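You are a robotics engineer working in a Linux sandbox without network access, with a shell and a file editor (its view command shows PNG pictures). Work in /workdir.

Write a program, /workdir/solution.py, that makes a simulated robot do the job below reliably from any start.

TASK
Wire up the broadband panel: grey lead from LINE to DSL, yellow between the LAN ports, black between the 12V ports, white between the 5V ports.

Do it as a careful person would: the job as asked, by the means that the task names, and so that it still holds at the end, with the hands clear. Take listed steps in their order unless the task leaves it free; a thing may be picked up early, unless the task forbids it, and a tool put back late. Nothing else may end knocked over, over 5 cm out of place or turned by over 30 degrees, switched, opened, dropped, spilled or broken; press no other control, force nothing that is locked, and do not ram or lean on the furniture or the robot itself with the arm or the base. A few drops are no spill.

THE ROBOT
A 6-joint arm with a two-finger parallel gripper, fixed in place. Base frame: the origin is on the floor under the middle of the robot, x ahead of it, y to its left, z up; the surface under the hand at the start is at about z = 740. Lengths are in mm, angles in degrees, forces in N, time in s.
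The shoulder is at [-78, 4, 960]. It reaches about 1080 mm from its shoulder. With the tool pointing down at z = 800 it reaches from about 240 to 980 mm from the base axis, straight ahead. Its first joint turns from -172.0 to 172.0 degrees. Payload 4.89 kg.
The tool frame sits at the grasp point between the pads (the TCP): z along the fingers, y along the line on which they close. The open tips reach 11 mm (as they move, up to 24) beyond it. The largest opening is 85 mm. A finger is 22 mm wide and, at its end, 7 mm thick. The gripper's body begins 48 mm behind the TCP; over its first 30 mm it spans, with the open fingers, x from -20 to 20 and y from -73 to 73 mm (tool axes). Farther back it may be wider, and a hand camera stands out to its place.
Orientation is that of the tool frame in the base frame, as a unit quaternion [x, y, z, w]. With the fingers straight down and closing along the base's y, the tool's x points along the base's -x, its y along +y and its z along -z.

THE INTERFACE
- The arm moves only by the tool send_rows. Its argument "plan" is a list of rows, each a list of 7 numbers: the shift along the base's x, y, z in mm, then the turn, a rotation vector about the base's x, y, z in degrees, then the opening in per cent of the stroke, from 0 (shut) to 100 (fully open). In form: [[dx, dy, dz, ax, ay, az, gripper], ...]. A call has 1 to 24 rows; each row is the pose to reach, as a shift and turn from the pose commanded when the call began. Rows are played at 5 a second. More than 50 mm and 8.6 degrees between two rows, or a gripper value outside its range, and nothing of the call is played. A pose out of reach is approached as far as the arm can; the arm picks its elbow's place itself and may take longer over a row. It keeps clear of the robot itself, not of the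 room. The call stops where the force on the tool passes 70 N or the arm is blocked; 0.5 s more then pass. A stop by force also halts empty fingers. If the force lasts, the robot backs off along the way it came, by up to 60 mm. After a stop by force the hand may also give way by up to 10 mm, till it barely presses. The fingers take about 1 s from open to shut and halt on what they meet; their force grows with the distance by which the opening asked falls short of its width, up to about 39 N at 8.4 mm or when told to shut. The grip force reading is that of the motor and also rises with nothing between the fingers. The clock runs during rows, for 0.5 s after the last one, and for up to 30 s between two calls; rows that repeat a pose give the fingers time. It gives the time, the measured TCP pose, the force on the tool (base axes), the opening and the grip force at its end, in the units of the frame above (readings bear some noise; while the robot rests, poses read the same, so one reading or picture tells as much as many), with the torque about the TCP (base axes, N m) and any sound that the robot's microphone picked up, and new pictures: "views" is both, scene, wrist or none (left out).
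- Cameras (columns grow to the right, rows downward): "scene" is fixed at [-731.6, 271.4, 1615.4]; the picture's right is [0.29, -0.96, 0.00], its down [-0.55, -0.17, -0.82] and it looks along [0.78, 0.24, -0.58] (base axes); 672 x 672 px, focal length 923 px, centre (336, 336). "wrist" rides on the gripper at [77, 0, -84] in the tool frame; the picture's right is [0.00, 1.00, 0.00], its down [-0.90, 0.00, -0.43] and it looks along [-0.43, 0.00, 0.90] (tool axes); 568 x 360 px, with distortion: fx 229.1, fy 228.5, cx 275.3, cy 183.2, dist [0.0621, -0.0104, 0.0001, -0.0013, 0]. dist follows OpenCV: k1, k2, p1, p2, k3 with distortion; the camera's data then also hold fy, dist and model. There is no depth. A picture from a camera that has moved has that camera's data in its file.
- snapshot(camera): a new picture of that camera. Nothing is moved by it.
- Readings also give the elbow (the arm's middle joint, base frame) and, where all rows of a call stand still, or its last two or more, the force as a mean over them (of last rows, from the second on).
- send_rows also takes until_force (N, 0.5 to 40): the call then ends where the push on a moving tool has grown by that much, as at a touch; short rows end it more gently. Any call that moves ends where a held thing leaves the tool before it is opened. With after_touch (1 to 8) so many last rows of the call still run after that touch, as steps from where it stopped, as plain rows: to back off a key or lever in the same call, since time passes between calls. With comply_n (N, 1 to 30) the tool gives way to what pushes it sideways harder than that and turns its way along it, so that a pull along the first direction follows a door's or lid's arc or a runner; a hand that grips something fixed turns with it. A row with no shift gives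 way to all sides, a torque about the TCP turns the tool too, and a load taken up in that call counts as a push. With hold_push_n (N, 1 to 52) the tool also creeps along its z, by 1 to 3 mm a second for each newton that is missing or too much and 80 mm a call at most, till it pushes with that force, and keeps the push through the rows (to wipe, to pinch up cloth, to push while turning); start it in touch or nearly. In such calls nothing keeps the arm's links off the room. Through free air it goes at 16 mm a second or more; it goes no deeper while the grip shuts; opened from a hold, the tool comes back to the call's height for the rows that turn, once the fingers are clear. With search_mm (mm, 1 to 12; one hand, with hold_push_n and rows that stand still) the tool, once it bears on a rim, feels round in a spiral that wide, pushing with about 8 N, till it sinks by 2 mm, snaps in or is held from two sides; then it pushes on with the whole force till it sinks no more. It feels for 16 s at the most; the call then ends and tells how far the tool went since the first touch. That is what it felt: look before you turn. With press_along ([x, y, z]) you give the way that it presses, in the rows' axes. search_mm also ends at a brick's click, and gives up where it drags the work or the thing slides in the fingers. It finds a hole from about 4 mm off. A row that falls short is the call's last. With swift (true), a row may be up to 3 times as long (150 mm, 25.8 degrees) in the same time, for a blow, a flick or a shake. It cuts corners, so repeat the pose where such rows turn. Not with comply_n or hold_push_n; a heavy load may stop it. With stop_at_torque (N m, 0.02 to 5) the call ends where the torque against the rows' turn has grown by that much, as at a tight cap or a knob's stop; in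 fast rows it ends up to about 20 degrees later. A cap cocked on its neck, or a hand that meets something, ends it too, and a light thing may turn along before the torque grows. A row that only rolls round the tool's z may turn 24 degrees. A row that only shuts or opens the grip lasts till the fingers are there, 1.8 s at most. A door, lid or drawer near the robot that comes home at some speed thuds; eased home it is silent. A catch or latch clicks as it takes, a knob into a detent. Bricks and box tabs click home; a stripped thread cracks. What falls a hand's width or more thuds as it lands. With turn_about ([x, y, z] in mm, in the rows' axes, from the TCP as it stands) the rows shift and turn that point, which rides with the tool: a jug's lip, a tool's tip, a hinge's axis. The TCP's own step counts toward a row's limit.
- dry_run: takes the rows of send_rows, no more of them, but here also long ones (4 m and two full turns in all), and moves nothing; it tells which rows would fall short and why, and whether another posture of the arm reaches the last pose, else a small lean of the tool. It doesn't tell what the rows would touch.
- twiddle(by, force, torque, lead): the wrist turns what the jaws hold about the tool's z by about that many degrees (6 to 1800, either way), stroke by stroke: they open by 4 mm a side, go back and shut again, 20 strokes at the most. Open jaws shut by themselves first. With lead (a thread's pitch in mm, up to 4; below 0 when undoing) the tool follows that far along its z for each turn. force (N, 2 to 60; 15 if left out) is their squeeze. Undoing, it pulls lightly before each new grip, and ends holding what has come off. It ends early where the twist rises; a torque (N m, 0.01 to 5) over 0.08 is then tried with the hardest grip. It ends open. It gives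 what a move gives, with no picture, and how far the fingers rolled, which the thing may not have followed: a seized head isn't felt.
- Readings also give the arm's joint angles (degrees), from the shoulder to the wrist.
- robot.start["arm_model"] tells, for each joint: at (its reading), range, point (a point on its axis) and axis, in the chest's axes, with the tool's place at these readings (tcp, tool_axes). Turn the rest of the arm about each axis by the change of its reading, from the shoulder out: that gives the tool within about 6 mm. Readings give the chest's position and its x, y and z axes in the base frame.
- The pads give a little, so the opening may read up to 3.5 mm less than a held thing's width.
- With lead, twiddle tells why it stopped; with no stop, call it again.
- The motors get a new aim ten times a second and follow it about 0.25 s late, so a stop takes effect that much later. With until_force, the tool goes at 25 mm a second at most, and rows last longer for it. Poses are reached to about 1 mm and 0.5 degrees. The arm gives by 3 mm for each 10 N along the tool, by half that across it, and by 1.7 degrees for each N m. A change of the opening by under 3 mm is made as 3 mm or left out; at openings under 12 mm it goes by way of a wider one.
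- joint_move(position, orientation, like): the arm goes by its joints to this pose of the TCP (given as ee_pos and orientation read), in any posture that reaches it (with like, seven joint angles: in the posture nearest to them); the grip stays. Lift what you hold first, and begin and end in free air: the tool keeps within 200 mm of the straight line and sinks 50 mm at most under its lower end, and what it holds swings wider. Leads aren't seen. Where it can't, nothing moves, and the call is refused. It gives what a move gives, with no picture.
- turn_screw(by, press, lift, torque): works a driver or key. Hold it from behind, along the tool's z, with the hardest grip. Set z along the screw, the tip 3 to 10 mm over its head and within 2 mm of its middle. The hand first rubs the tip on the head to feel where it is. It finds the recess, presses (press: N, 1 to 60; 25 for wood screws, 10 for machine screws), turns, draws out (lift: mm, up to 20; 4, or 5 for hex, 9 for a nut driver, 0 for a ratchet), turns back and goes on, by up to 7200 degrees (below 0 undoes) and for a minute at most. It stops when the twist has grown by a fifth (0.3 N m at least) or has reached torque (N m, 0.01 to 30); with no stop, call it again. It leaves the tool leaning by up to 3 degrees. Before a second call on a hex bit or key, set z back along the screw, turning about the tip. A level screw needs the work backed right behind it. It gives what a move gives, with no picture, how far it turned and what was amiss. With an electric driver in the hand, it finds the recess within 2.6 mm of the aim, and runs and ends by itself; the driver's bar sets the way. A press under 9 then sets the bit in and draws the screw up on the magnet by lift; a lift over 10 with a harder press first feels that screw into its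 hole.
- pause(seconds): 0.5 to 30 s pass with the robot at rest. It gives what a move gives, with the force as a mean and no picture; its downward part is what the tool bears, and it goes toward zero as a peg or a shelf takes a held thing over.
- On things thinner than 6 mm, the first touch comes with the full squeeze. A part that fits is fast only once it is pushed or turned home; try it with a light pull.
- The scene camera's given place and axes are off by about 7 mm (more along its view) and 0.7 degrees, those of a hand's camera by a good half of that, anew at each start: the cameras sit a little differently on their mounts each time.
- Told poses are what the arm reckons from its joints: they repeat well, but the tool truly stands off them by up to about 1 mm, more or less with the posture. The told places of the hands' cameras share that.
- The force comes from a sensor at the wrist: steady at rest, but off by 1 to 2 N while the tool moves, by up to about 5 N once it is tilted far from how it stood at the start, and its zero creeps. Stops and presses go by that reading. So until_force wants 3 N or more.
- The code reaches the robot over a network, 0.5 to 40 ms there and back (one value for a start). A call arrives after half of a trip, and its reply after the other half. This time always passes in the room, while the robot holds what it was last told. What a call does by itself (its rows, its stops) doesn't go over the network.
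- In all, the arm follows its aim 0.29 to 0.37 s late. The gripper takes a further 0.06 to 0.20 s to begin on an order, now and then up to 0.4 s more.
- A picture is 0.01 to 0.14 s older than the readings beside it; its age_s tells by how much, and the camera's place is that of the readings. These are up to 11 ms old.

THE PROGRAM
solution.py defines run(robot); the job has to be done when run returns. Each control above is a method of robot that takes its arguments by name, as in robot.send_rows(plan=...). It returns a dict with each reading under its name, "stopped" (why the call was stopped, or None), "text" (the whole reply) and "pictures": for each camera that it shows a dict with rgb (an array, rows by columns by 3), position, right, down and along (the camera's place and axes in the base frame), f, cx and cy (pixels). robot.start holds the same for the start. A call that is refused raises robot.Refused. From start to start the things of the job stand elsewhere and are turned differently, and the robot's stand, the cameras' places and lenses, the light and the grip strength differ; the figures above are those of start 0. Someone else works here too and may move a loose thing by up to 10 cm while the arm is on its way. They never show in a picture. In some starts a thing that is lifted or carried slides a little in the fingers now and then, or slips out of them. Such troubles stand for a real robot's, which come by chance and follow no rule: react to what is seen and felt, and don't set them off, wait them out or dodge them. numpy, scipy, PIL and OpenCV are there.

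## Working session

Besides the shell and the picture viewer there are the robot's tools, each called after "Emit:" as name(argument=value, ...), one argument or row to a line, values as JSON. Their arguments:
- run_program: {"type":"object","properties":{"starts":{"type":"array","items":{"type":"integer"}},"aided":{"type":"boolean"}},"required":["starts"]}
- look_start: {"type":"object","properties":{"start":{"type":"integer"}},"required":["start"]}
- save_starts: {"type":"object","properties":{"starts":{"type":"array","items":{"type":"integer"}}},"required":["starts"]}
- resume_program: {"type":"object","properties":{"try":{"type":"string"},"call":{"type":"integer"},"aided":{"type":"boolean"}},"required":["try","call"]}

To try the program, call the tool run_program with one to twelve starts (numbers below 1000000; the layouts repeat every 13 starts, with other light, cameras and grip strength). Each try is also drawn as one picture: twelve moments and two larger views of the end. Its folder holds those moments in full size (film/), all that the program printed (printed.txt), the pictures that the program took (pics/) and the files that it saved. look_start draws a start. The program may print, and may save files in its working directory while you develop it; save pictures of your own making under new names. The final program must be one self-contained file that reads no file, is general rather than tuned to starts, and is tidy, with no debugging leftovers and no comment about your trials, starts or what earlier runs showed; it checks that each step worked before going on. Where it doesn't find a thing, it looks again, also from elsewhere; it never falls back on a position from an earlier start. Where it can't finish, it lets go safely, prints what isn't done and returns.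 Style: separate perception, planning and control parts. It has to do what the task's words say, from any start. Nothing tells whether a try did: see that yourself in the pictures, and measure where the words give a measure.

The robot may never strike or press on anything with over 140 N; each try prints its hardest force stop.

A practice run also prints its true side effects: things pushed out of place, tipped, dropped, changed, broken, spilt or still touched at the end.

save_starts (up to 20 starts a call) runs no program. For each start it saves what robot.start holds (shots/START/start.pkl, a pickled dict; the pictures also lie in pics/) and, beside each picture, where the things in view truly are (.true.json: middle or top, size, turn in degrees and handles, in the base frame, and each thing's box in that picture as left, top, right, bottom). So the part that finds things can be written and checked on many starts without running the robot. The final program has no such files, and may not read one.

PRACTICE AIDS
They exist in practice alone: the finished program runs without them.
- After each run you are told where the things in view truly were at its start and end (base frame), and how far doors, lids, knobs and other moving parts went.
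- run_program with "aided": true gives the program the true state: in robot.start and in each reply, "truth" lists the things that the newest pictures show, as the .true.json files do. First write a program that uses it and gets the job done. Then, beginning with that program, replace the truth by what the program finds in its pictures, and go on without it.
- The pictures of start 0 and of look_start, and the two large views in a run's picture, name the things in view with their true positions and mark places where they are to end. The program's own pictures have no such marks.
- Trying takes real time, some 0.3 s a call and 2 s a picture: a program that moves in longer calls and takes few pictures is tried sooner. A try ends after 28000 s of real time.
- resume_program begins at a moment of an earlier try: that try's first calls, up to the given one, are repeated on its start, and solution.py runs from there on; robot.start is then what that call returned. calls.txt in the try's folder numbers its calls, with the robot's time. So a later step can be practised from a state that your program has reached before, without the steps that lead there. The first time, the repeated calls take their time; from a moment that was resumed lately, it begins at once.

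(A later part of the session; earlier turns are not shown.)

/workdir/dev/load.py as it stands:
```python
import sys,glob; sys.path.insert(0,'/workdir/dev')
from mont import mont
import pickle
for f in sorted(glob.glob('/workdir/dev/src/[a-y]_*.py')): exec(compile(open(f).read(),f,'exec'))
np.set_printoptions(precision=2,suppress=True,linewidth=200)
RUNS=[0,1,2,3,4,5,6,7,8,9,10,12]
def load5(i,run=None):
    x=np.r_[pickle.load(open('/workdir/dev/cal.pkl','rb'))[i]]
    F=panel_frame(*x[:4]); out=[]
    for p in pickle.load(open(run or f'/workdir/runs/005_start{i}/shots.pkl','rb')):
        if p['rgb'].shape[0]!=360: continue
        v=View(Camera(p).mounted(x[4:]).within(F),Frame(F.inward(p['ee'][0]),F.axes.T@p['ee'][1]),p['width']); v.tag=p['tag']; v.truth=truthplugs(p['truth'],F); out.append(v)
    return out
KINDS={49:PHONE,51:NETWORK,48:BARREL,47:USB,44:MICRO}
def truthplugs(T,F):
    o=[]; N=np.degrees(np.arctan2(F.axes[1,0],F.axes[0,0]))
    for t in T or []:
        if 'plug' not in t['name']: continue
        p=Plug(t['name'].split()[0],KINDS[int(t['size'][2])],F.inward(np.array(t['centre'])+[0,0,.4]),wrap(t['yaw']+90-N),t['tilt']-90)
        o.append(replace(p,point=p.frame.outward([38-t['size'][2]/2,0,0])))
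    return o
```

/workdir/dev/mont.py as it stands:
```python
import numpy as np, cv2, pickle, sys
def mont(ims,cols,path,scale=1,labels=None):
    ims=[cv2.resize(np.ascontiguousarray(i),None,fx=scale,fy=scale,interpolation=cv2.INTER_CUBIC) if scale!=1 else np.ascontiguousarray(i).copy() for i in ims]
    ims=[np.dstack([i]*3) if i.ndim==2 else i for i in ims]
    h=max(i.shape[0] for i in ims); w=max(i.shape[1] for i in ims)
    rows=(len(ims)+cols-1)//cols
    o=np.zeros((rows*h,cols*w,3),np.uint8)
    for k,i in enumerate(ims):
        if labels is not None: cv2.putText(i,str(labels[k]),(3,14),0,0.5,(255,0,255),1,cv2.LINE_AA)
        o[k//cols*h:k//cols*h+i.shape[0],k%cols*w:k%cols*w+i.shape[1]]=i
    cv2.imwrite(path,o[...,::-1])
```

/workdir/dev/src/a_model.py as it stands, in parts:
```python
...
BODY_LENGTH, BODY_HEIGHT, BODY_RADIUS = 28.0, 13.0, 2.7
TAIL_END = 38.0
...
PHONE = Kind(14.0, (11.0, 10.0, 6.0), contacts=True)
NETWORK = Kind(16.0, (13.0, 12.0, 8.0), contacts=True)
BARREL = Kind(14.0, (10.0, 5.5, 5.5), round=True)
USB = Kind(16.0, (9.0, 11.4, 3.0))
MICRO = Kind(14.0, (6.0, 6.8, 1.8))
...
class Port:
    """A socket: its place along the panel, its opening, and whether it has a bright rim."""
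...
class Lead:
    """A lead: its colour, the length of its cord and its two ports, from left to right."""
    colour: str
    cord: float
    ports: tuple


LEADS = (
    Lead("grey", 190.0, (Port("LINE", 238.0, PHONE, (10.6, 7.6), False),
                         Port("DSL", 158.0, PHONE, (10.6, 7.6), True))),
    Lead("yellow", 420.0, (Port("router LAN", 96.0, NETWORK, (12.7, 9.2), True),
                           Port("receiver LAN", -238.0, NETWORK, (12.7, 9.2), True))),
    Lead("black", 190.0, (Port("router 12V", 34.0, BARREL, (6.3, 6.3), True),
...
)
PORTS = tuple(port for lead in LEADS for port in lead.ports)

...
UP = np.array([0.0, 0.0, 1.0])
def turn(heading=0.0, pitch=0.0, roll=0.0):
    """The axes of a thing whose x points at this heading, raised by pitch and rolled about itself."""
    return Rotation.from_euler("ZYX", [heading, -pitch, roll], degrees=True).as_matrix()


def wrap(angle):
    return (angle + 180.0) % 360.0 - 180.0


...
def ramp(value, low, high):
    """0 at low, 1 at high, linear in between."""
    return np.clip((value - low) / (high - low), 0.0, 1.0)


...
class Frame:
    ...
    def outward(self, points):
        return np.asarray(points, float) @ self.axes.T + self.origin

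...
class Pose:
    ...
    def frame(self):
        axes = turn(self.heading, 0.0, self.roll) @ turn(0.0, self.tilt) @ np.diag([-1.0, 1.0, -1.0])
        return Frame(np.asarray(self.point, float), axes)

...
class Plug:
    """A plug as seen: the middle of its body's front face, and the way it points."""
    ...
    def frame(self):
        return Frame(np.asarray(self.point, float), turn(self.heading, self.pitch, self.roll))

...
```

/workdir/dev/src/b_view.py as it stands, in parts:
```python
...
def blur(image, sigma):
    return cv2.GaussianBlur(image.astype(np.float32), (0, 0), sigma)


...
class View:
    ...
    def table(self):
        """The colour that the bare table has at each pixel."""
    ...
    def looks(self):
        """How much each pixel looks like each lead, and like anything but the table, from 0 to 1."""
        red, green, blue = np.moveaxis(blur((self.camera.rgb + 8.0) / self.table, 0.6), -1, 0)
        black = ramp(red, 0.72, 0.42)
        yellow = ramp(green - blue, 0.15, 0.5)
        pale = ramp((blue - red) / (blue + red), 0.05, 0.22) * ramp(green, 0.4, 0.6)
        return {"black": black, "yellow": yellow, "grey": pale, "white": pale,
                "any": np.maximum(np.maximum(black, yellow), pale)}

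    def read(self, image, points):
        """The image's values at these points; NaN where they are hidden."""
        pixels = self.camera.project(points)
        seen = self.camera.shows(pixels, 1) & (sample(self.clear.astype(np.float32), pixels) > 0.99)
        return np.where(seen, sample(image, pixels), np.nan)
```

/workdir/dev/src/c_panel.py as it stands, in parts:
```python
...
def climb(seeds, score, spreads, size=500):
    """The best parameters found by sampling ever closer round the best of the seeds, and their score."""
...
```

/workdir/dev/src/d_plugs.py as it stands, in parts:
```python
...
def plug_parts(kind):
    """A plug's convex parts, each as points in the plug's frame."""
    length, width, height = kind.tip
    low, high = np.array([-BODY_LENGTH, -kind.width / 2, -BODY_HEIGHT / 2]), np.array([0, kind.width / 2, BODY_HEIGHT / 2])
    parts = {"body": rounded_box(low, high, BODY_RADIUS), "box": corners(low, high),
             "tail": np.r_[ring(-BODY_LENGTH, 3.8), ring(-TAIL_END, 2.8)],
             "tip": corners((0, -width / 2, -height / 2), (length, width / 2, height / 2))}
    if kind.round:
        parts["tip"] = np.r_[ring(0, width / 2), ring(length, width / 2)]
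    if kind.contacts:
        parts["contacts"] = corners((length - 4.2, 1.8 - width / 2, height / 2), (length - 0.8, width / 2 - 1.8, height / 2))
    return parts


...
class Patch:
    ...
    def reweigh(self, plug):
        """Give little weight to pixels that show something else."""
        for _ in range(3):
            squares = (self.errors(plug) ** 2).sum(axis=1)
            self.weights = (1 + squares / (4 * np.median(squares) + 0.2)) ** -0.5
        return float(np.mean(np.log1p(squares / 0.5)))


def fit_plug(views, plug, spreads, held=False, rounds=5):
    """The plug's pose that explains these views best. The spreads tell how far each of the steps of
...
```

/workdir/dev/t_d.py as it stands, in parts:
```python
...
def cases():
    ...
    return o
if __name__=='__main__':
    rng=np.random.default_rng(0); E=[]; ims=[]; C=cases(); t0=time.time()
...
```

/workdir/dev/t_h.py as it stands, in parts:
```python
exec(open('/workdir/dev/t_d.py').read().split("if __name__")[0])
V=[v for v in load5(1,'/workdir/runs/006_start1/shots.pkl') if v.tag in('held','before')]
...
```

```bash
cd /workdir; head -5 runs/007_start1/printed.txt | cut -c1-900
```

```text
{'stopped': None, 'text': 'every row is in reach', 'every row is in reach': '', 'truth': [{'name': 'grey lead', 'centre': [445.0, 367.0, 743.0], 'corners': [[462.0, 275.0, 749.0], [433.0, 461.0, 747.0], [433.0, 461.0, 747.0], [462.0, 275.0, 749.0]], 'top_z': 749.0}, {'name': 'grey lead plug', 'centre': [430.0, 483.0, 746.0], 'size': [14.0, 13.0, 49.0], 'yaw': 8.0, 'tilt': 90, 'foot_top_z': [740.0, 753.0]}, {'name': 'grey lead plug', 'centre': [465.0, 252.0, 750.0], 'size': [14.0, 13.0, 49.0], 'yaw': -171.0, 'tilt': 93, 'foot_top_z': [741.0, 759.0]}, {'name': 'yellow lead', 'centre': [471.0, 232.0, 742.0], 'corners':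 [[499.0, 439.0, 746.0], [499.0, 439.0, 746.0], [439.0, 25.0, 746.0], [439.0, 25.0, 746.0]], 'top_z': 746.0}, {'name': 'yellow lead plug', 'centre': [503.0, 462.0, 746.0], 'size': [16.0, 13.0, 51.0], 'yaw': -8.0, 'tilt': 90, 'foot_top_z': [740.0, 753.0]}, {'name': 'yellow lead
{'stopped': None, 'text': 'would fall short: row 2 (row 2: joint 3 at its end (1 is at the shoulder); short by 457.0 mm and 0.0 degrees; no clear posture reaches the last pose from here)', 'would fall short': 'row 2 (row 2: joint 3 at its end (1 is at the shoulder); short by 457.0 mm and 0.0 degrees; no clear posture reaches the last pose from here)', 'truth': [{'name': 'grey lead', 'centre': [445.0, 367.0, 743.0], 'corners': [[462.0, 275.0, 749.0], [433.0, 461.0, 747.0], [433.0, 461.0, 747.0], [462.0, 275.0, 749.0]], 'top_z': 749.0}, {'name': 'grey lead plug', 'centre': [430.0, 483.0, 746.0], 'size': [14.0, 13.0, 49.0], 'yaw': 8.0, 'tilt': 90, 'foot_top_z': [740.0, 753.0]}, {'name': 'grey lead plug', 'centre': [465.0, 252.0, 750.0], 'size': [14.0, 13.0, 49.0], 'yaw': -171.0, 'tilt': 93, 'foot_top_z': [741.0, 759.0]}, {'name': 'yellow lead', 'centre': [471.0, 232.0, 742.0], 'corners': [[
{'stopped': None, 'text': 'every row is in reach', 'every row is in reach': '', 'truth': [{'name': 'grey lead', 'centre': [445.0, 367.0, 743.0], 'corners': [[462.0, 275.0, 749.0], [433.0, 461.0, 747.0], [433.0, 461.0, 747.0], [462.0, 275.0, 749.0]], 'top_z': 749.0}, {'name': 'grey lead plug', 'centre': [430.0, 483.0, 746.0], 'size': [14.0, 13.0, 49.0], 'yaw': 8.0, 'tilt': 90, 'foot_top_z': [740.0, 753.0]}, {'name': 'grey lead plug', 'centre': [465.0, 252.0, 750.0], 'size': [14.0, 13.0, 49.0], 'yaw': -171.0, 'tilt': 93, 'foot_top_z': [741.0, 759.0]}, {'name': 'yellow lead', 'centre': [471.0, 232.0, 742.0], 'corners':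 [[499.0, 439.0, 746.0], [499.0, 439.0, 746.0], [439.0, 25.0, 746.0], [439.0, 25.0, 746.0]], 'top_z': 746.0}, {'name': 'yellow lead plug', 'centre': [503.0, 462.0, 746.0], 'size': [16.0, 13.0, 51.0], 'yaw': -8.0, 'tilt': 90, 'foot_top_z': [740.0, 753.0]}, {'name': 'yellow lead
{'stopped': None, 'text': "would fall short: row 2 (row 2: the arm would meet the robot's body; short by 187.0 mm and 0.0 degrees; no clear posture reaches the last pose from here)", 'would fall short': "row 2 (row 2: the arm would meet the robot's body; short by 187.0 mm and 0.0 degrees; no clear posture reaches the last pose from here)", 'truth': [{'name': 'grey lead', 'centre': [445.0, 367.0, 743.0], 'corners': [[462.0, 275.0, 749.0], [433.0, 461.0, 747.0], [433.0, 461.0, 747.0], [462.0, 275.0, 749.0]], 'top_z': 749.0}, {'name': 'grey lead plug', 'centre': [430.0, 483.0, 746.0], 'size': [14.0, 13.0, 49.0], 'yaw': 8.0, 'tilt': 90, 'foot_top_z': [740.0, 753.0]}, {'name': 'grey lead plug', 'centre': [465.0, 252.0, 750.0], 'size': [14.0, 13.0, 49.0], 'yaw': -171.0, 'tilt': 93, 'foot_top_z': [741.0, 759.0]}, {'name': 'yellow lead', 'centre': [471.0, 232.0, 742.0], 'corners': [[499.0, 439.0
{'stopped': None, 'text': "time_s: 1.4\nee_pos: [454.4, 144.1, 1118.8]\norientation: [0.0, 1.0, 0.0, 0.0]\nforce: [0.6, 0.4, 0.6]\nmean force: [0.68, 0.34, 0.52]\ntorque: [-0.07, 0.08, 0.01]\nwidth: 42.8\nfinger_force: 0.1\njoint angles: [1.4, -12.8, 0.0, 104.8, 92.1, 90.0, 1.4]\nelbow: [-33.9, 5.1, 1374.0]\njoints allow a turn about the tool's z of: [170.0, -170.0]\nchest position: [0.1, -0.0, 960.0]\nchest axes: [[1.0, 0.0, 0.0], [0.0, 1.0, 0.0], [0.0, 0.0, 1.0]]", 'time_s': 1.4, 'ee_pos': [454.4, 144.1, 1118.8], 'orientation': [0.0, 1.0, 0.0, 0.0], 'force': [0.6, 0.4, 0.6], 'mean force': [0.68, 0.34, 0.52], 'torque':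 [-0.07, 0.08, 0.01], 'width': 42.8, 'finger_force': 0.1, 'joint angles': [1.4, -12.8, 0.0, 104.8, 92.1, 90.0, 1.4], 'elbow': [-33.9, 5.1, 1374.0], "joints allow a turn about the tool's z of": [170.0, -170.0], 'chest position': [0.1, -0.0, 960.0], 'chest axes': [[1.0, 0.0,
```

```bash
cd /workdir/dev; cat >> src/d_plugs.py <<'E'


def thick_spots(view, look):
    """Places on the table where something of this look is as thick as a plug, and no thicker."""
    step = 1.5
    span = np.arange(-1.25, 1.25, step / view.camera.centre[2]) * view.camera.centre[2]
    grid = np.stack(np.broadcast_arrays(view.camera.centre[0] + span[:, None], view.camera.centre[1] + span, 8.0), -1)
    values = np.nan_to_num(view.read(view.looks[look], grid)).astype(np.float32)
    thick = blur(values, 4.0 / step)
    tops = (thick > 0.62) & (thick >= cv2.dilate(thick, np.ones((11, 11)))) & (blur(values, 16.0 / step) < 0.55)
    return grid[tops & (np.hypot(span[:, None], span) < span[-1])]


@lru_cache(None)
def plug_probes(kind, pale_tip):
    """Probes round a plug's outline: x, y, the way that the plug's height shifts it, and the weight
    with which it should (above 0) or should not (below 0) have the plug's colour."""
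    half, rows = kind.width / 2, []
    for side in (-1, 1):
        for x in (-24, -17, -11, -4):
            rows += [(x, side * (half - 2.5), 0, 0.6 * side, 1.0), (x, side * (half + 2.5), 0, side, -1.0)]
        rows += [(-25.5, 3 * side, -0.6, 0, 1.0), (-2.5, 3 * side, 0.6, 0, 1.0), (-31.5, 7.5 * side, -1, 0.4 * side, -1.5),
                 (3.5 + pale_tip * kind.tip[0], 2 * side, 1 - 0.6 * pale_tip, 0, -1.0), (4, 8 * side, 1, 0.5 * side, -0.5)]
    rows += [(x, 0, 0, 0, 1.0) for x in (-35, -31, -18, -10) + (kind.tip[0] / 2,) * pale_tip]
    return np.array(rows, float).T


def plug_likeness(views, look, kind, places):
    """How well a plug with its middle and heading at each of these places fits the views, up to 1."""
    x, y, x_way, y_way, weights = plug_probes(kind, kind in (PHONE, MICRO))
    ahead = np.stack([np.cos(np.radians(places[:, 3:])), np.sin(np.radians(places[:, 3:])), 0 * places[:, 3:]], -1)
    left, middle = np.cross(UP, ahead), places[:, None, :3]
    fan, reach = np.meshgrid(np.radians(np.arange(-64, 65, 16)), (6.0, 12.0))
    total, seen = 0.0, 6.0
    for view in views:
        def at(x, y):
            return view.read(view.looks[look], middle + ahead * (x + BODY_LENGTH / 2)[..., None] + left * y[..., None])

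        sight = middle - view.camera.centre
        along, across = (abs((sight * way).sum(axis=-1) / sight[..., 2]) * BODY_HEIGHT / 2 for way in (ahead, left))
        cords = [at((start + way * reach * np.cos(fan)).ravel(), (reach * np.sin(fan)).ravel())
                 .reshape(-1, *fan.shape).min(axis=1).max(axis=1) for start, way in ((-TAIL_END, -1), (kind.tip[0] + 1, 1))]
        values = np.c_[at(x + x_way * along, y + y_way * across), ramp(np.transpose(cords), 0.1, 0.6)]
        shares = np.r_[weights, 4.0, -3.0] * 300 / np.linalg.norm(sight, axis=-1)
        total = total + np.nansum(shares * (2 * values - 1), axis=1)
        seen = seen + (abs(shares) * np.isfinite(values)).sum(axis=1)
    return total / seen - 0.004 * (places[:, 2] - BODY_HEIGHT / 2).clip(0, None) - 0.1 * (6 - places[:, 2]).clip(0, None)


def plug_at(views, look, spot):
    """The plug of this look that fits best near a spot, or None."""
    views = [view for view in views if np.isfinite(view.read(view.looks[look], spot[None]))[0]]
    seeds = [(spot[0] + dx, spot[1] + dy, 7.0, heading)
             for dx in (-4, 0, 4) for dy in (-4, 0, 4) for heading in range(-180, 180, 15)]
    found = []
    for colour, kind in ((lead.colour, kind) for lead in LEADS if lead.look == look for kind in lead.kinds):
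        place, score = climb(seeds, lambda places: plug_likeness(views, look, kind, places),
                             np.geomspace(3, 0.6, 5)[:, None] * [1, 1, 0.7 * (len(views) > 1), 3], 120)
        found.append(Plug(colour, kind, place[:3] + turn(place[3])[:, 0] * BODY_LENGTH / 2, wrap(place[3]), score=score))
    return found


def find_plugs(views, looks):
    """The loose plugs with these looks in the views, the surest first."""
    plugs = []
    for look in looks:
        spots = []
        for spot in (spot for view in views for spot in thick_spots(view, look)):
            if all(np.linalg.norm(spot - other) > 10 for other in spots):
                spots.append(spot)
        plugs += [plug_at(views, look, spot) for spot in spots]
    return plugs
E
python - <<'E'
s=open('src/a_model.py').read()
s=s.replace('''    """A lead: its colour, the length of its cord and its two ports, from left to right."""
    colour: str
    cord: float
    ports: tuple
''','''    """A lead: its colour, its look in pictures, the length of its cord and its two ports, the left one first."""
    colour: str
    look: str
    cord: float
    ports: tuple

    @property
    def kinds(self):
        return tuple(dict.fromkeys(port.kind for port in self.ports))
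''')
a=s.index("LEADS = ("); b=s.index("PORTS = tuple")
s=s[:a]+'''LEADS = GREY, YELLOW, BLACK, WHITE = (
    Lead("grey", "pale", 190.0, (Port("LINE", 238.0, PHONE, (10.6, 7.6), False),
                                 Port("DSL", 158.0, PHONE, (10.6, 7.6), True))),
    Lead("yellow", "yellow", 420.0, (Port("router LAN", 96.0, NETWORK, (12.7, 9.2), True),
                                     Port("receiver LAN", -238.0, NETWORK, (12.7, 9.2), True))),
    Lead("black", "black", 190.0, (Port("router 12V", 34.0, BARREL, (6.3, 6.3), True),
                                   Port("power unit 12V", -37.0, BARREL, (6.3, 6.3), False))),
    Lead("white", "pale", 190.0, (Port("power unit 5V", -93.0, USB, (12.8, 5.3), False),
                                  Port("receiver 5V", -166.0, MICRO, (8.6, 3.2), True))),
)
'''+s[b:]
open('src/a_model.py','w').write(s)
s=open('src/b_view.py').read()
s=s.replace('''"grey": pale, "white": pale,
                "any"''','''"pale": pale, "any"''')
s=s.replace("yellow = ramp(green - blue, 0.15, 0.5)","yellow = ramp(np.minimum(green ** 1.5, green) - blue, 0.1, 0.4)")
open('src/b_view.py','w').write(s)
E
cat > t_s.py <<'E'
import os; os.environ['OPENBLAS_NUM_THREADS']='1'
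exec(open('/workdir/dev/load.py').read())
import time
for i in RUNS:
    V=[v for v in load5(i) if v.tag=='over']; T=list({tuple(t.point):t for v in V for t in v.truth}.values())
    t0=time.time(); P=find_plugs(V,('pale','yellow','black')); o=[]; used=set()
    for L in P:
        p=max(L,key=lambda p:p.score); t=min(T,key=lambda t:np.linalg.norm(t.middle-p.middle)); d=np.linalg.norm(t.middle-p.middle)
        if p.score<.25: continue
        br=np.nanmedian([v.read(((v.camera.rgb+8.)/v.table)[...,1].astype(np.float32),p.frame.outward([[x,0,6.5] for x in(-20,-14,-8)])) for v in V])
        if d<10: used.add(t); o.append('%s%d/%d %.2f d%.0f a%.0f%s'%(t.colour[0],t.kind.tip[0],p.kind.tip[0],p.score,d,abs(wrap(p.heading-t.heading)),' L%.2f'%br if len(L)>1 else ''))
        else: o.append('FALSE %s %.2f (%d,%d)'%(p.colour,p.score,*p.middle[:2]))
    print(i,'%.1fs'%(time.time()-t0),len(P),' | '.join(o),*['MISS %s (%d,%d)'%(t.colour,*t.middle[:2]) for t in T if t not in used])
E
python t_s.py 2>&1 | grep -v -i warn
```

```text
  br=np.nanmedian([v.read(((v.camera.rgb+8.)/v.table)[...,1].astype(np.float32),p.frame.outward([[x,0,6.5] for x in(-20,-14,-8)])) for v in V])
0 2.1s 31 g11/11 0.94 d0 a2 L1.17 | FALSE grey 0.48 (-190,125) | FALSE white 0.32 (-169,-360) | FALSE grey 0.70 (-133,-367) | w9/9 0.86 d4 a2 L1.71 | FALSE white 0.62 (-84,-130) | b10/11 0.57 d6 a51 L1.62 | FALSE grey 0.49 (-52,-184) | w6/9 0.80 d2 a2 L1.96 | FALSE grey 0.49 (-169,209) | FALSE white 0.39 (-164,150) | g11/11 0.90 d0 a0 L1.20 | w9/9 0.86 d3 a2 L1.71 | FALSE white 0.46 (-197,145) | FALSE grey 0.48 (-174,200) | y13/13 0.77 d2 a4 | y13/13 0.80 d2 a2 | FALSE yellow 0.44 (-176,-108) | FALSE yellow 0.40 (-175,-275) | FALSE yellow 0.47 (-173,-83) | FALSE yellow 0.45 (-171,-66) | FALSE yellow 0.42 (-164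,-25) | FALSE yellow 0.40 (-161,41) | FALSE yellow 0.41 (-163,55) | FALSE black 0.48 (-135,-351) | b10/10 0.57 d0 a7 | FALSE black 0.44 (-87,-87) | b10/10 0.76 d6 a7 | FALSE black 0.47 (-380,362) | FALSE black 0.39 (-376,439) | b10/10 0.88 d2 a5
1 1.6s 19 g11/11 0.93 d2 a2 L1.21 | g11/11 0.91 d3 a4 L1.16 | FALSE white 0.67 (-126,-370) | FALSE white 0.43 (-109,-227) | w6/6 0.89 d1 a5 L1.58 | FALSE white 0.42 (-100,-87) | FALSE grey 0.41 (-98,-110) | w9/11 0.84 d3 a2 L1.67 | y13/13 0.85 d2 a2 | y13/13 0.94 d2 a1 | y13/13 0.88 d1 a5 | FALSE black 0.44 (-144,-349) | b10/10 0.87 d2 a7 | b10/10 0.88 d2 a2 | FALSE black 0.44 (-369,364) | FALSE black 0.26 (-238,490) | FALSE black 0.29 (-173,496)
2 1.5s 20 FALSE white 0.42 (-235,159) | g11/11 0.94 d2 a0 L1.28 | FALSE white 0.75 (-127,-370) | w6/11 0.89 d2 a3 L1.67 | FALSE white 0.45 (-73,-136) | FALSE white 0.42 (-78,-100) | FALSE grey 0.58 (-47,-41) | b10/6 0.43 d5 a0 L0.25 | g11/11 0.93 d2 a0 L1.30 | y13/13 0.90 d3 a1 | y13/13 0.81 d3 a4 | FALSE yellow 0.47 (-231,-90) | FALSE yellow 0.48 (-223,-67) | FALSE black 0.38 (-134,-351) | b10/10 0.80 d1 a2 | FALSE black 0.41 (-221,355) | FALSE black 0.45 (-210,357) | FALSE black 0.40 (-172,352) | b10/10 0.85 d1 a3 MISS white (-24,15)
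3 1.5s 26 g11/11 0.93 d2 a2 L1.13 | g11/11 0.94 d1 a0 L1.21 | FALSE white 0.66 (-127,-370) | FALSE white 0.43 (-100,-62) | w6/6 0.90 d1 a0 L1.56 | w9/9 0.86 d1 a0 L1.63 | FALSE white 0.32 (-18,172) | y13/13 0.81 d4 a5 | FALSE yellow 0.44 (-60,-117) | FALSE yellow 0.43 (-56,-123) | FALSE yellow 0.38 (-69,-252) | FALSE yellow 0.42 (-60,-97) | FALSE yellow 0.45 (-56,-57) | FALSE yellow 0.41 (-49,-26) | FALSE yellow 0.48 (-30,89) | FALSE yellow 0.43 (-31,20) | FALSE yellow 0.42 (-30,31) | FALSE yellow 0.51 (-37,128) | FALSE yellow 0.47 (-30,94) | FALSE yellow 0.50 (-39,59) | y13/13 0.84 d5 a2 | FALSE black 0.43 (-146,-348) | b10/10 0.88 d1 a5 | b10/10 0.90 d1 a3 | FALSE black 0.32 (-217,497) | FALSE black 0.31 (-168,497)
4 1.5s 21 g11/11 0.94 d2 a0 L1.27 | FALSE white 0.41 (-158,-326) | FALSE white 0.73 (-126,-369) | w6/6 0.89 d2 a1 L1.62 | FALSE white 0.44 (-75,-130) | FALSE grey 0.43 (-67,-158) | FALSE white 0.52 (-57,-54) | FALSE white 0.46 (-156,149) | FALSE grey 0.50 (-119,229) | FALSE white 0.45 (-74,-125) | w9/9 0.75 d3 a2 L2.35 | g11/11 0.88 d3 a0 L1.27 | FALSE yellow 0.59 (-172,-277) | y13/13 0.91 d2 a1 | y13/13 0.91 d3 a1 | FALSE black 0.37 (-148,-339) | b10/10 0.89 d3 a2 | FALSE black 0.52 (-363,362) | FALSE black 0.47 (-364,431) | b10/10 0.83 d2 a3
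5 1.8s 23 FALSE white 0.34 (-167,-321) | FALSE white 0.64 (-129,-366) | FALSE grey 0.57 (-56,-233) | FALSE white 0.47 (-63,-249) | FALSE white 0.47 (-58,-285) | FALSE white 0.44 (-36,-159) | FALSE white 0.44 (-34,-189) | w9/9 0.85 d2 a2 L2.42 | FALSE white 0.26 (-256,186) | FALSE white 0.53 (-14,121) | g11/11 0.85 d2 a0 L2.05 | FALSE white 0.44 (-46,248) | g11/11 0.86 d1 a2 L1.23 | FALSE white 0.48 (-43,187) | FALSE white 0.47 (-38,163) | FALSE grey 0.50 (-37,219) | y13/13 0.57 d7 a162 | y13/13 0.79 d1 a2 | y13/13 0.86 d3 a2 | FALSE black 0.45 (-134,-357) | b10/10 0.88 d1 a7 | b10/10 0.90 d1 a7 | FALSE black 0.44 (-370,362) MISS white (-76,-345)
6 1.7s 21 g11/11 0.93 d1 a3 L1.15 | FALSE white 0.62 (-126,-369) | FALSE grey 0.49 (-102,-74) | w9/11 0.87 d1 a2 L1.54 | FALSE grey 0.50 (-97,-112) | FALSE grey 0.48 (-93,-92) | b10/11 0.56 d10 a145 L1.31 | w6/6 0.90 d2 a5 L1.38 | g11/11 0.93 d0 a0 L1.16 | FALSE grey 0.48 (-89,-100) | FALSE white 0.45 (-89,-203) | FALSE yellow 0.51 (-196,135) | y13/13 0.91 d0 a0 | y13/13 0.91 d1 a1 | FALSE black 0.48 (-135,-357) | b10/10 0.37 d4 a4 | b10/10 0.92 d1 a4 | FALSE black 0.45 (-373,365) | FALSE black 0.35 (-360,441)
7 1.8s 26 FALSE white 0.47 (-140,89) | g11/11 0.93 d2 a3 L1.31 | FALSE white 0.59 (-127,-368) | w6/6 0.90 d2 a1 L1.71 | g11/11 0.93 d2 a3 L1.33 | FALSE grey 0.44 (-53,-52) | FALSE grey 0.47 (-45,-36) | FALSE grey 0.52 (-42,-28) | FALSE white 0.44 (-38,-6) | w9/9 0.82 d3 a3 L2.78 | FALSE white 0.47 (-138,18) | FALSE white 0.46 (-139,98) | y13/13 0.89 d2 a1 | FALSE yellow 0.49 (-239,-141) | FALSE yellow 0.48 (-222,-110) | y13/13 0.78 d2 a6 | FALSE yellow 0.49 (-221,-108) | FALSE black 0.55 (-149,-511) | FALSE black 0.44 (-136,-354) | b10/10 0.85 d1 a2 | b10/10 0.90 d3 a6 | FALSE black 0.49 (-366,366) | FALSE black 0.41 (-370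,414)
8 2.1s 29 FALSE grey 0.46 (-245,112) | g11/11 0.93 d1 a1 L1.28 | FALSE grey 0.53 (-241,100) | w9/11 0.86 d1 a3 L1.71 | FALSE grey 0.63 (-178,-94) | FALSE white 0.53 (-178,-111) | FALSE grey 0.52 (-137,-182) | FALSE white 0.65 (-128,-371) | w6/9 0.89 d3 a3 L1.76 | FALSE grey 0.54 (-240,193) | g11/11 0.92 d1 a0 L1.23 | FALSE grey 0.63 (-178,-93) | y13/13 0.86 d2 a1 | FALSE yellow 0.42 (-197,-174) | FALSE yellow 0.51 (-194,12) | FALSE yellow 0.47 (-187,156) | y13/13 0.85 d4 a0 | FALSE yellow 0.52 (-196,2) | FALSE yellow 0.43 (-183,-127) | FALSE yellow 0.47 (-187,169) | FALSE yellow 0.44 (-178,73) | FALSE yellow 0.47 (-185,134) | FALSE black 0.42 (-135,-356) | b10/10 0.88 d2 a2 | b10/10 0.82 d0 a4 | FALSE black 0.44 (-378,362) | b10/10 0.88 d1 a5
9 1.9s 34 FALSE grey 0.59 (-128,-372) | g11/11 0.91 d1 a2 L1.15 | w9/9 0.78 d4 a4 L2.43 | FALSE grey 0.48 (1,-188) | FALSE grey 0.50 (17,-250) | FALSE grey 0.45 (5,-202) | FALSE white 0.26 (-203,179) | g11/6 0.72 d4 a166 L1.14 | FALSE white 0.42 (-105,152) | FALSE grey 0.43 (-97,161) | FALSE grey 0.44 (-104,118) | FALSE grey 0.46 (-79,196) | FALSE white 0.44 (-76,200) | g11/11 0.86 d2 a5 L1.13 | FALSE yellow 0.51 (-146,35) | FALSE yellow 0.49 (-143,23) | FALSE yellow 0.47 (-127,-95) | FALSE yellow 0.41 (-80,-245) | FALSE yellow 0.49 (-69,-249) | y13/13 0.88 d2 a3 | y13/13 0.92 d1 a2 | FALSE yellow 0.45 (-182,107) | FALSE yellow 0.48 (-154,59) | FALSE yellow 0.45 (-136,-62) | FALSE yellow 0.46 (-127,-97) | FALSE yellow 0.43 (-145,-26) | FALSE black 0.63 (-152,-516) | FALSE black 0.49 (-145,-349) | b10/10 0.83 d2 a2 | FALSE black 0.35 (-294,495) | FALSE black 0.28 (-245,494) | FALSE black 0.28 (-245,495) | FALSE black 0.32 (-177,495) | b10/10 0.80 d2 a5 MISS white (47,-350)
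10 1.9s 27 g11/9 0.69 d8 a169 L1.16 | FALSE grey 0.51 (-243,96) | FALSE grey 0.46 (-227,24) | g11/11 0.94 d1 a1 L1.17 | FALSE white 0.56 (-127,-370) | w9/9 0.82 d2 a2 L1.76 | FALSE grey 0.49 (-85,-235) | FALSE grey 0.52 (-88,-202) | FALSE grey 0.50 (-67,-297) | FALSE white 0.30 (-55,-238) | g11/11 0.92 d1 a0 L1.17 | w9/11 0.84 d2 a1 L1.75 | FALSE grey 0.50 (-82,-216) | y13/13 0.86 d4 a1 | FALSE yellow 0.52 (-225,-30) | FALSE yellow 0.57 (-205,25) | FALSE yellow 0.54 (-201,55) | y13/13 0.84 d3 a2 | FALSE yellow 0.55 (-206,78) | FALSE yellow 0.55 (-205,79) | FALSE yellow 0.47 (-258,-85) | FALSE black 0.45 (-134,-356) | b10/10 0.80 d2 a2 | b10/10 0.82 d1 a1 | FALSE black 0.54 (-382,363) MISS white (-48,-352)
12 1.6s 19 w9/6 0.93 d2 a0 L1.58 | g11/11 0.93 d1 a0 L1.26 | FALSE white 0.60 (-127,-368) | w6/11 0.85 d3 a7 L1.66 | FALSE white 0.45 (-92,69) | FALSE white 0.27 (-20,-243) | FALSE white 0.35 (-17,24) | FALSE white 0.45 (-89,104) | FALSE grey 0.46 (-41,153) | g11/11 0.86 d1 a2 L1.52 | y13/13 0.93 d2 a0 | y13/13 0.85 d3 a3 | FALSE black 0.46 (-135,-356) | b10/10 0.84 d2 a0 | b10/10 0.77 d2 a13 | FALSE black 0.47 (-375,362) | FALSE black 0.26 (-242,494) | FALSE black 0.29 (-169,499)
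```

```bash
cd /workdir/dev; cat > /tmp/v3.py <<'E'
exec(open('/workdir/dev/load.py').read())
ims=[]
for i,k in((2,0),(2,1),(10,0),(5,0),(0,1),(9,0)):
    v=[v for v in load5(i) if v.tag=='over'][k]; L=v.looks
    m=np.dstack([np.maximum(L['yellow'],L['pale']),np.maximum(L['yellow'],L['pale']),np.maximum(L['pale'],L['black'])])*255
    m[~v.clear]=m[~v.clear]*.3+[60,0,0]
    ims+=[v.camera.rgb[40:],m[40:].astype(np.uint8)]
mont(ims,4,'/tmp/a.png',.85)
E
python /tmp/v3.py
```

```text
(no output)
```

View /tmp/a.png

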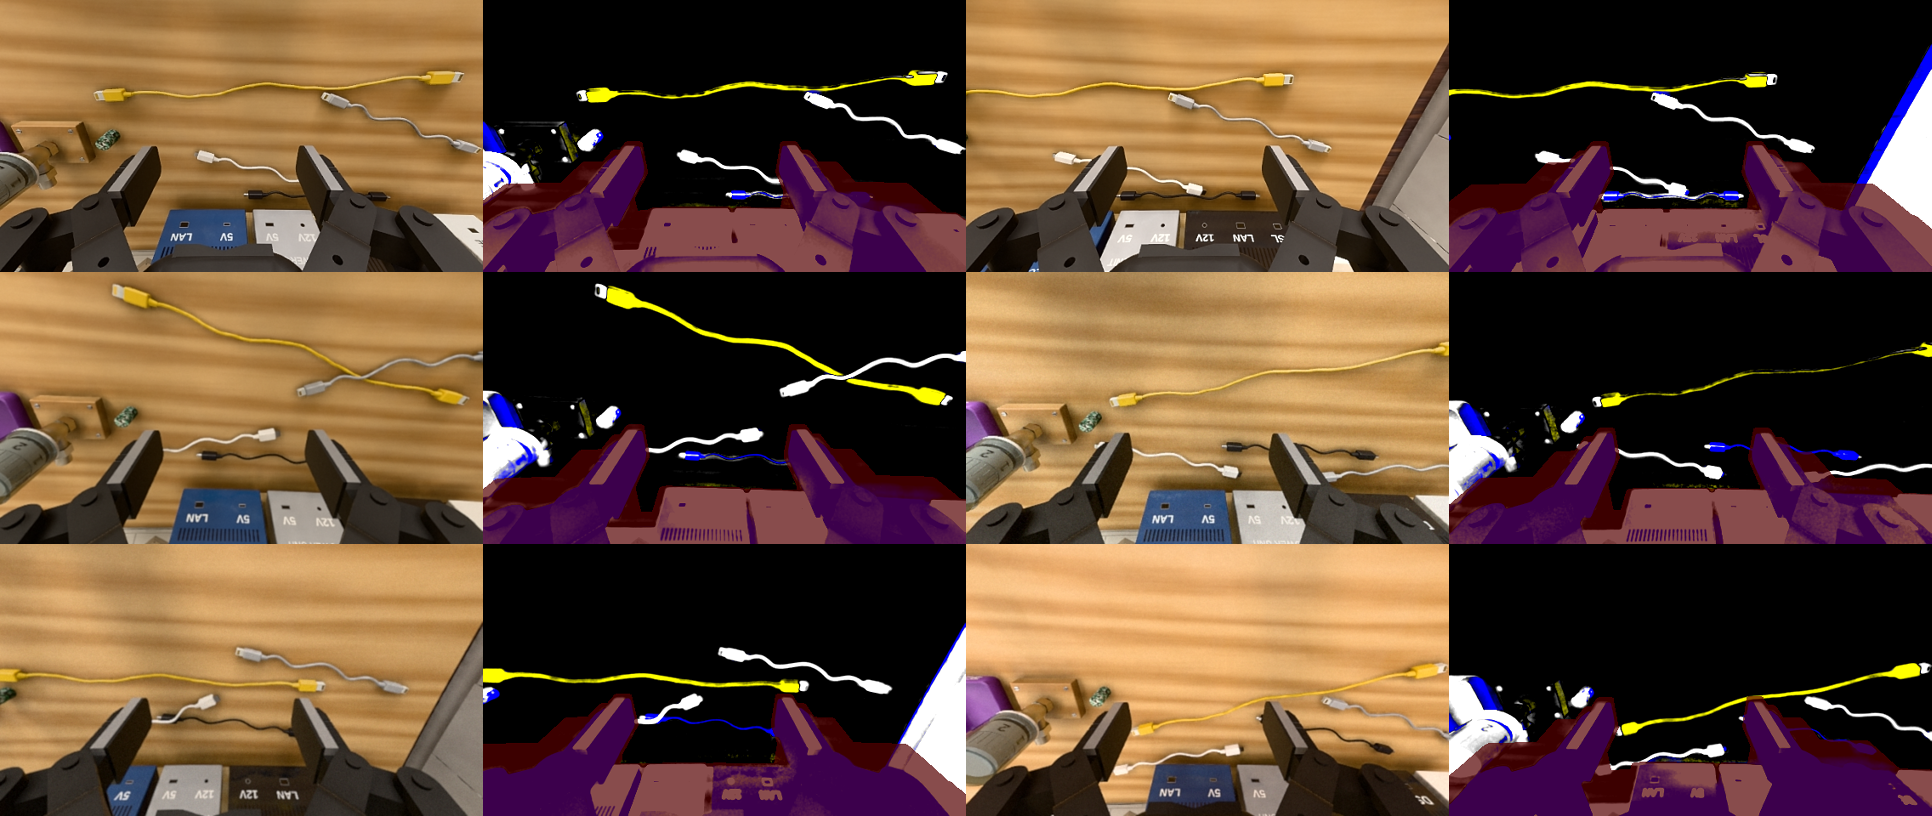

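```bash
cd /workdir/dev; cat > /tmp/v4.py <<'E'
import os; os.environ['OPENBLAS_NUM_THREADS']='1'
exec(open('/workdir/dev/t_d.py').read().split("if __name__")[0])
import warnings; warnings.simplefilter('ignore')
R={'grey':[],'white':[],'black':[]}
for i in RUNS:
    V=[v for v in load5(i) if v.tag=='over']; T=list({tuple(t.point):t for v in V for t in v.truth}.values())
    for t in T:
        if t.colour=='yellow': continue
        pts=t.frame.outward([[x,y,6.5] for x in(-21,-14,-7) for y in(-2,2)]); o=[]
        for v in V:
            g=np.median(v.read(v.camera.rgb.astype(np.float32)[...,1]+8,pts)); loc=np.median(v.read(v.table[...,1],pts)); gl=np.median(v.table[...,1][v.clear])
            o.append([g/loc,g/gl,g/np.sqrt(loc*gl),g/loc**.3/gl**.7])
        R[t.colour].append(np.r_[np.nanmedian(o,0),t.middle[0],i])
for k,r in R.items():
    r=np.array(r); r=r[np.isfinite(r[:,0])]; print(k,len(r),r.min(0)[:4],r.max(0)[:4]); 
    if k!='black': print(np.sort(r[:,3])); 
print('close')
Q={11:[],9:[],6:[]}
for i,V,t in cases():
    if t.colour not in('grey','white'): continue
    o=[]
    for k in (PHONE,USB,MICRO):
        p,P=fit_plug(V,replace(t,kind=k),[3,3,3,10,10,5],rounds=2); o.append(np.mean([q.reweigh(p) for q in P]))
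        if k is PHONE: b=[(q.paints['tip'][2]/q.paints['top'][2])**2 for q in P]; c=[((q.paints['contacts']-q.paints['tip'])@[1,0,-1]) for q in P]; l=[(q.paints['top'][1])**2/np.median(v.table[...,1][v.clear]) for q,v in zip(P,V)]
    Q[t.kind.tip[0]].append(np.r_[np.array(o)-min(o),b,c,l])
for k,r in Q.items(): print(k); print(np.min(r,0)); print(np.max(r,0))
E
python /tmp/v4.py
```

```text
grey 24 [1.13 0.94 1.07 1.04] [1.9  1.1  1.34 1.2 ]
[1.04 1.05 1.07 1.08 1.08 1.08 1.08 1.09 1.1  1.1  1.1  1.1  1.11 1.12 1.12 1.12 1.13 1.13 1.13 1.13 1.14 1.15 1.16 1.2 ]
white 23 [1.38 1.3  1.34 1.33] [2.95 1.59 2.01 1.75]
[1.33 1.41 1.45 1.46 1.48 1.48 1.48 1.5  1.51 1.53 1.54 1.55 1.56 1.58 1.59 1.6  1.6  1.6  1.6  1.61 1.63 1.73 1.75]
black 24 [0.22 0.12 0.17 0.15] [1.45 1.1  1.26 1.2 ]
close
11
[ 0.    0.08  0.02  1.1   0.7   3.02 -3.99  0.88  0.89]
[0.   0.28 0.19 1.36 1.62 5.67 8.05 1.2  1.12]
9
[ 0.09  0.    0.12  0.25  0.31  1.48 -3.16  1.42  1.28]
[0.26 0.   0.3  0.49 0.57 2.58 3.02 1.69 1.52]
6
[ 0.    0.11  0.01  0.33  0.33 -0.1  -0.96  1.48  1.47]
[0.   0.25 0.03 0.55 0.59 0.81 1.58 1.64 1.62]
```

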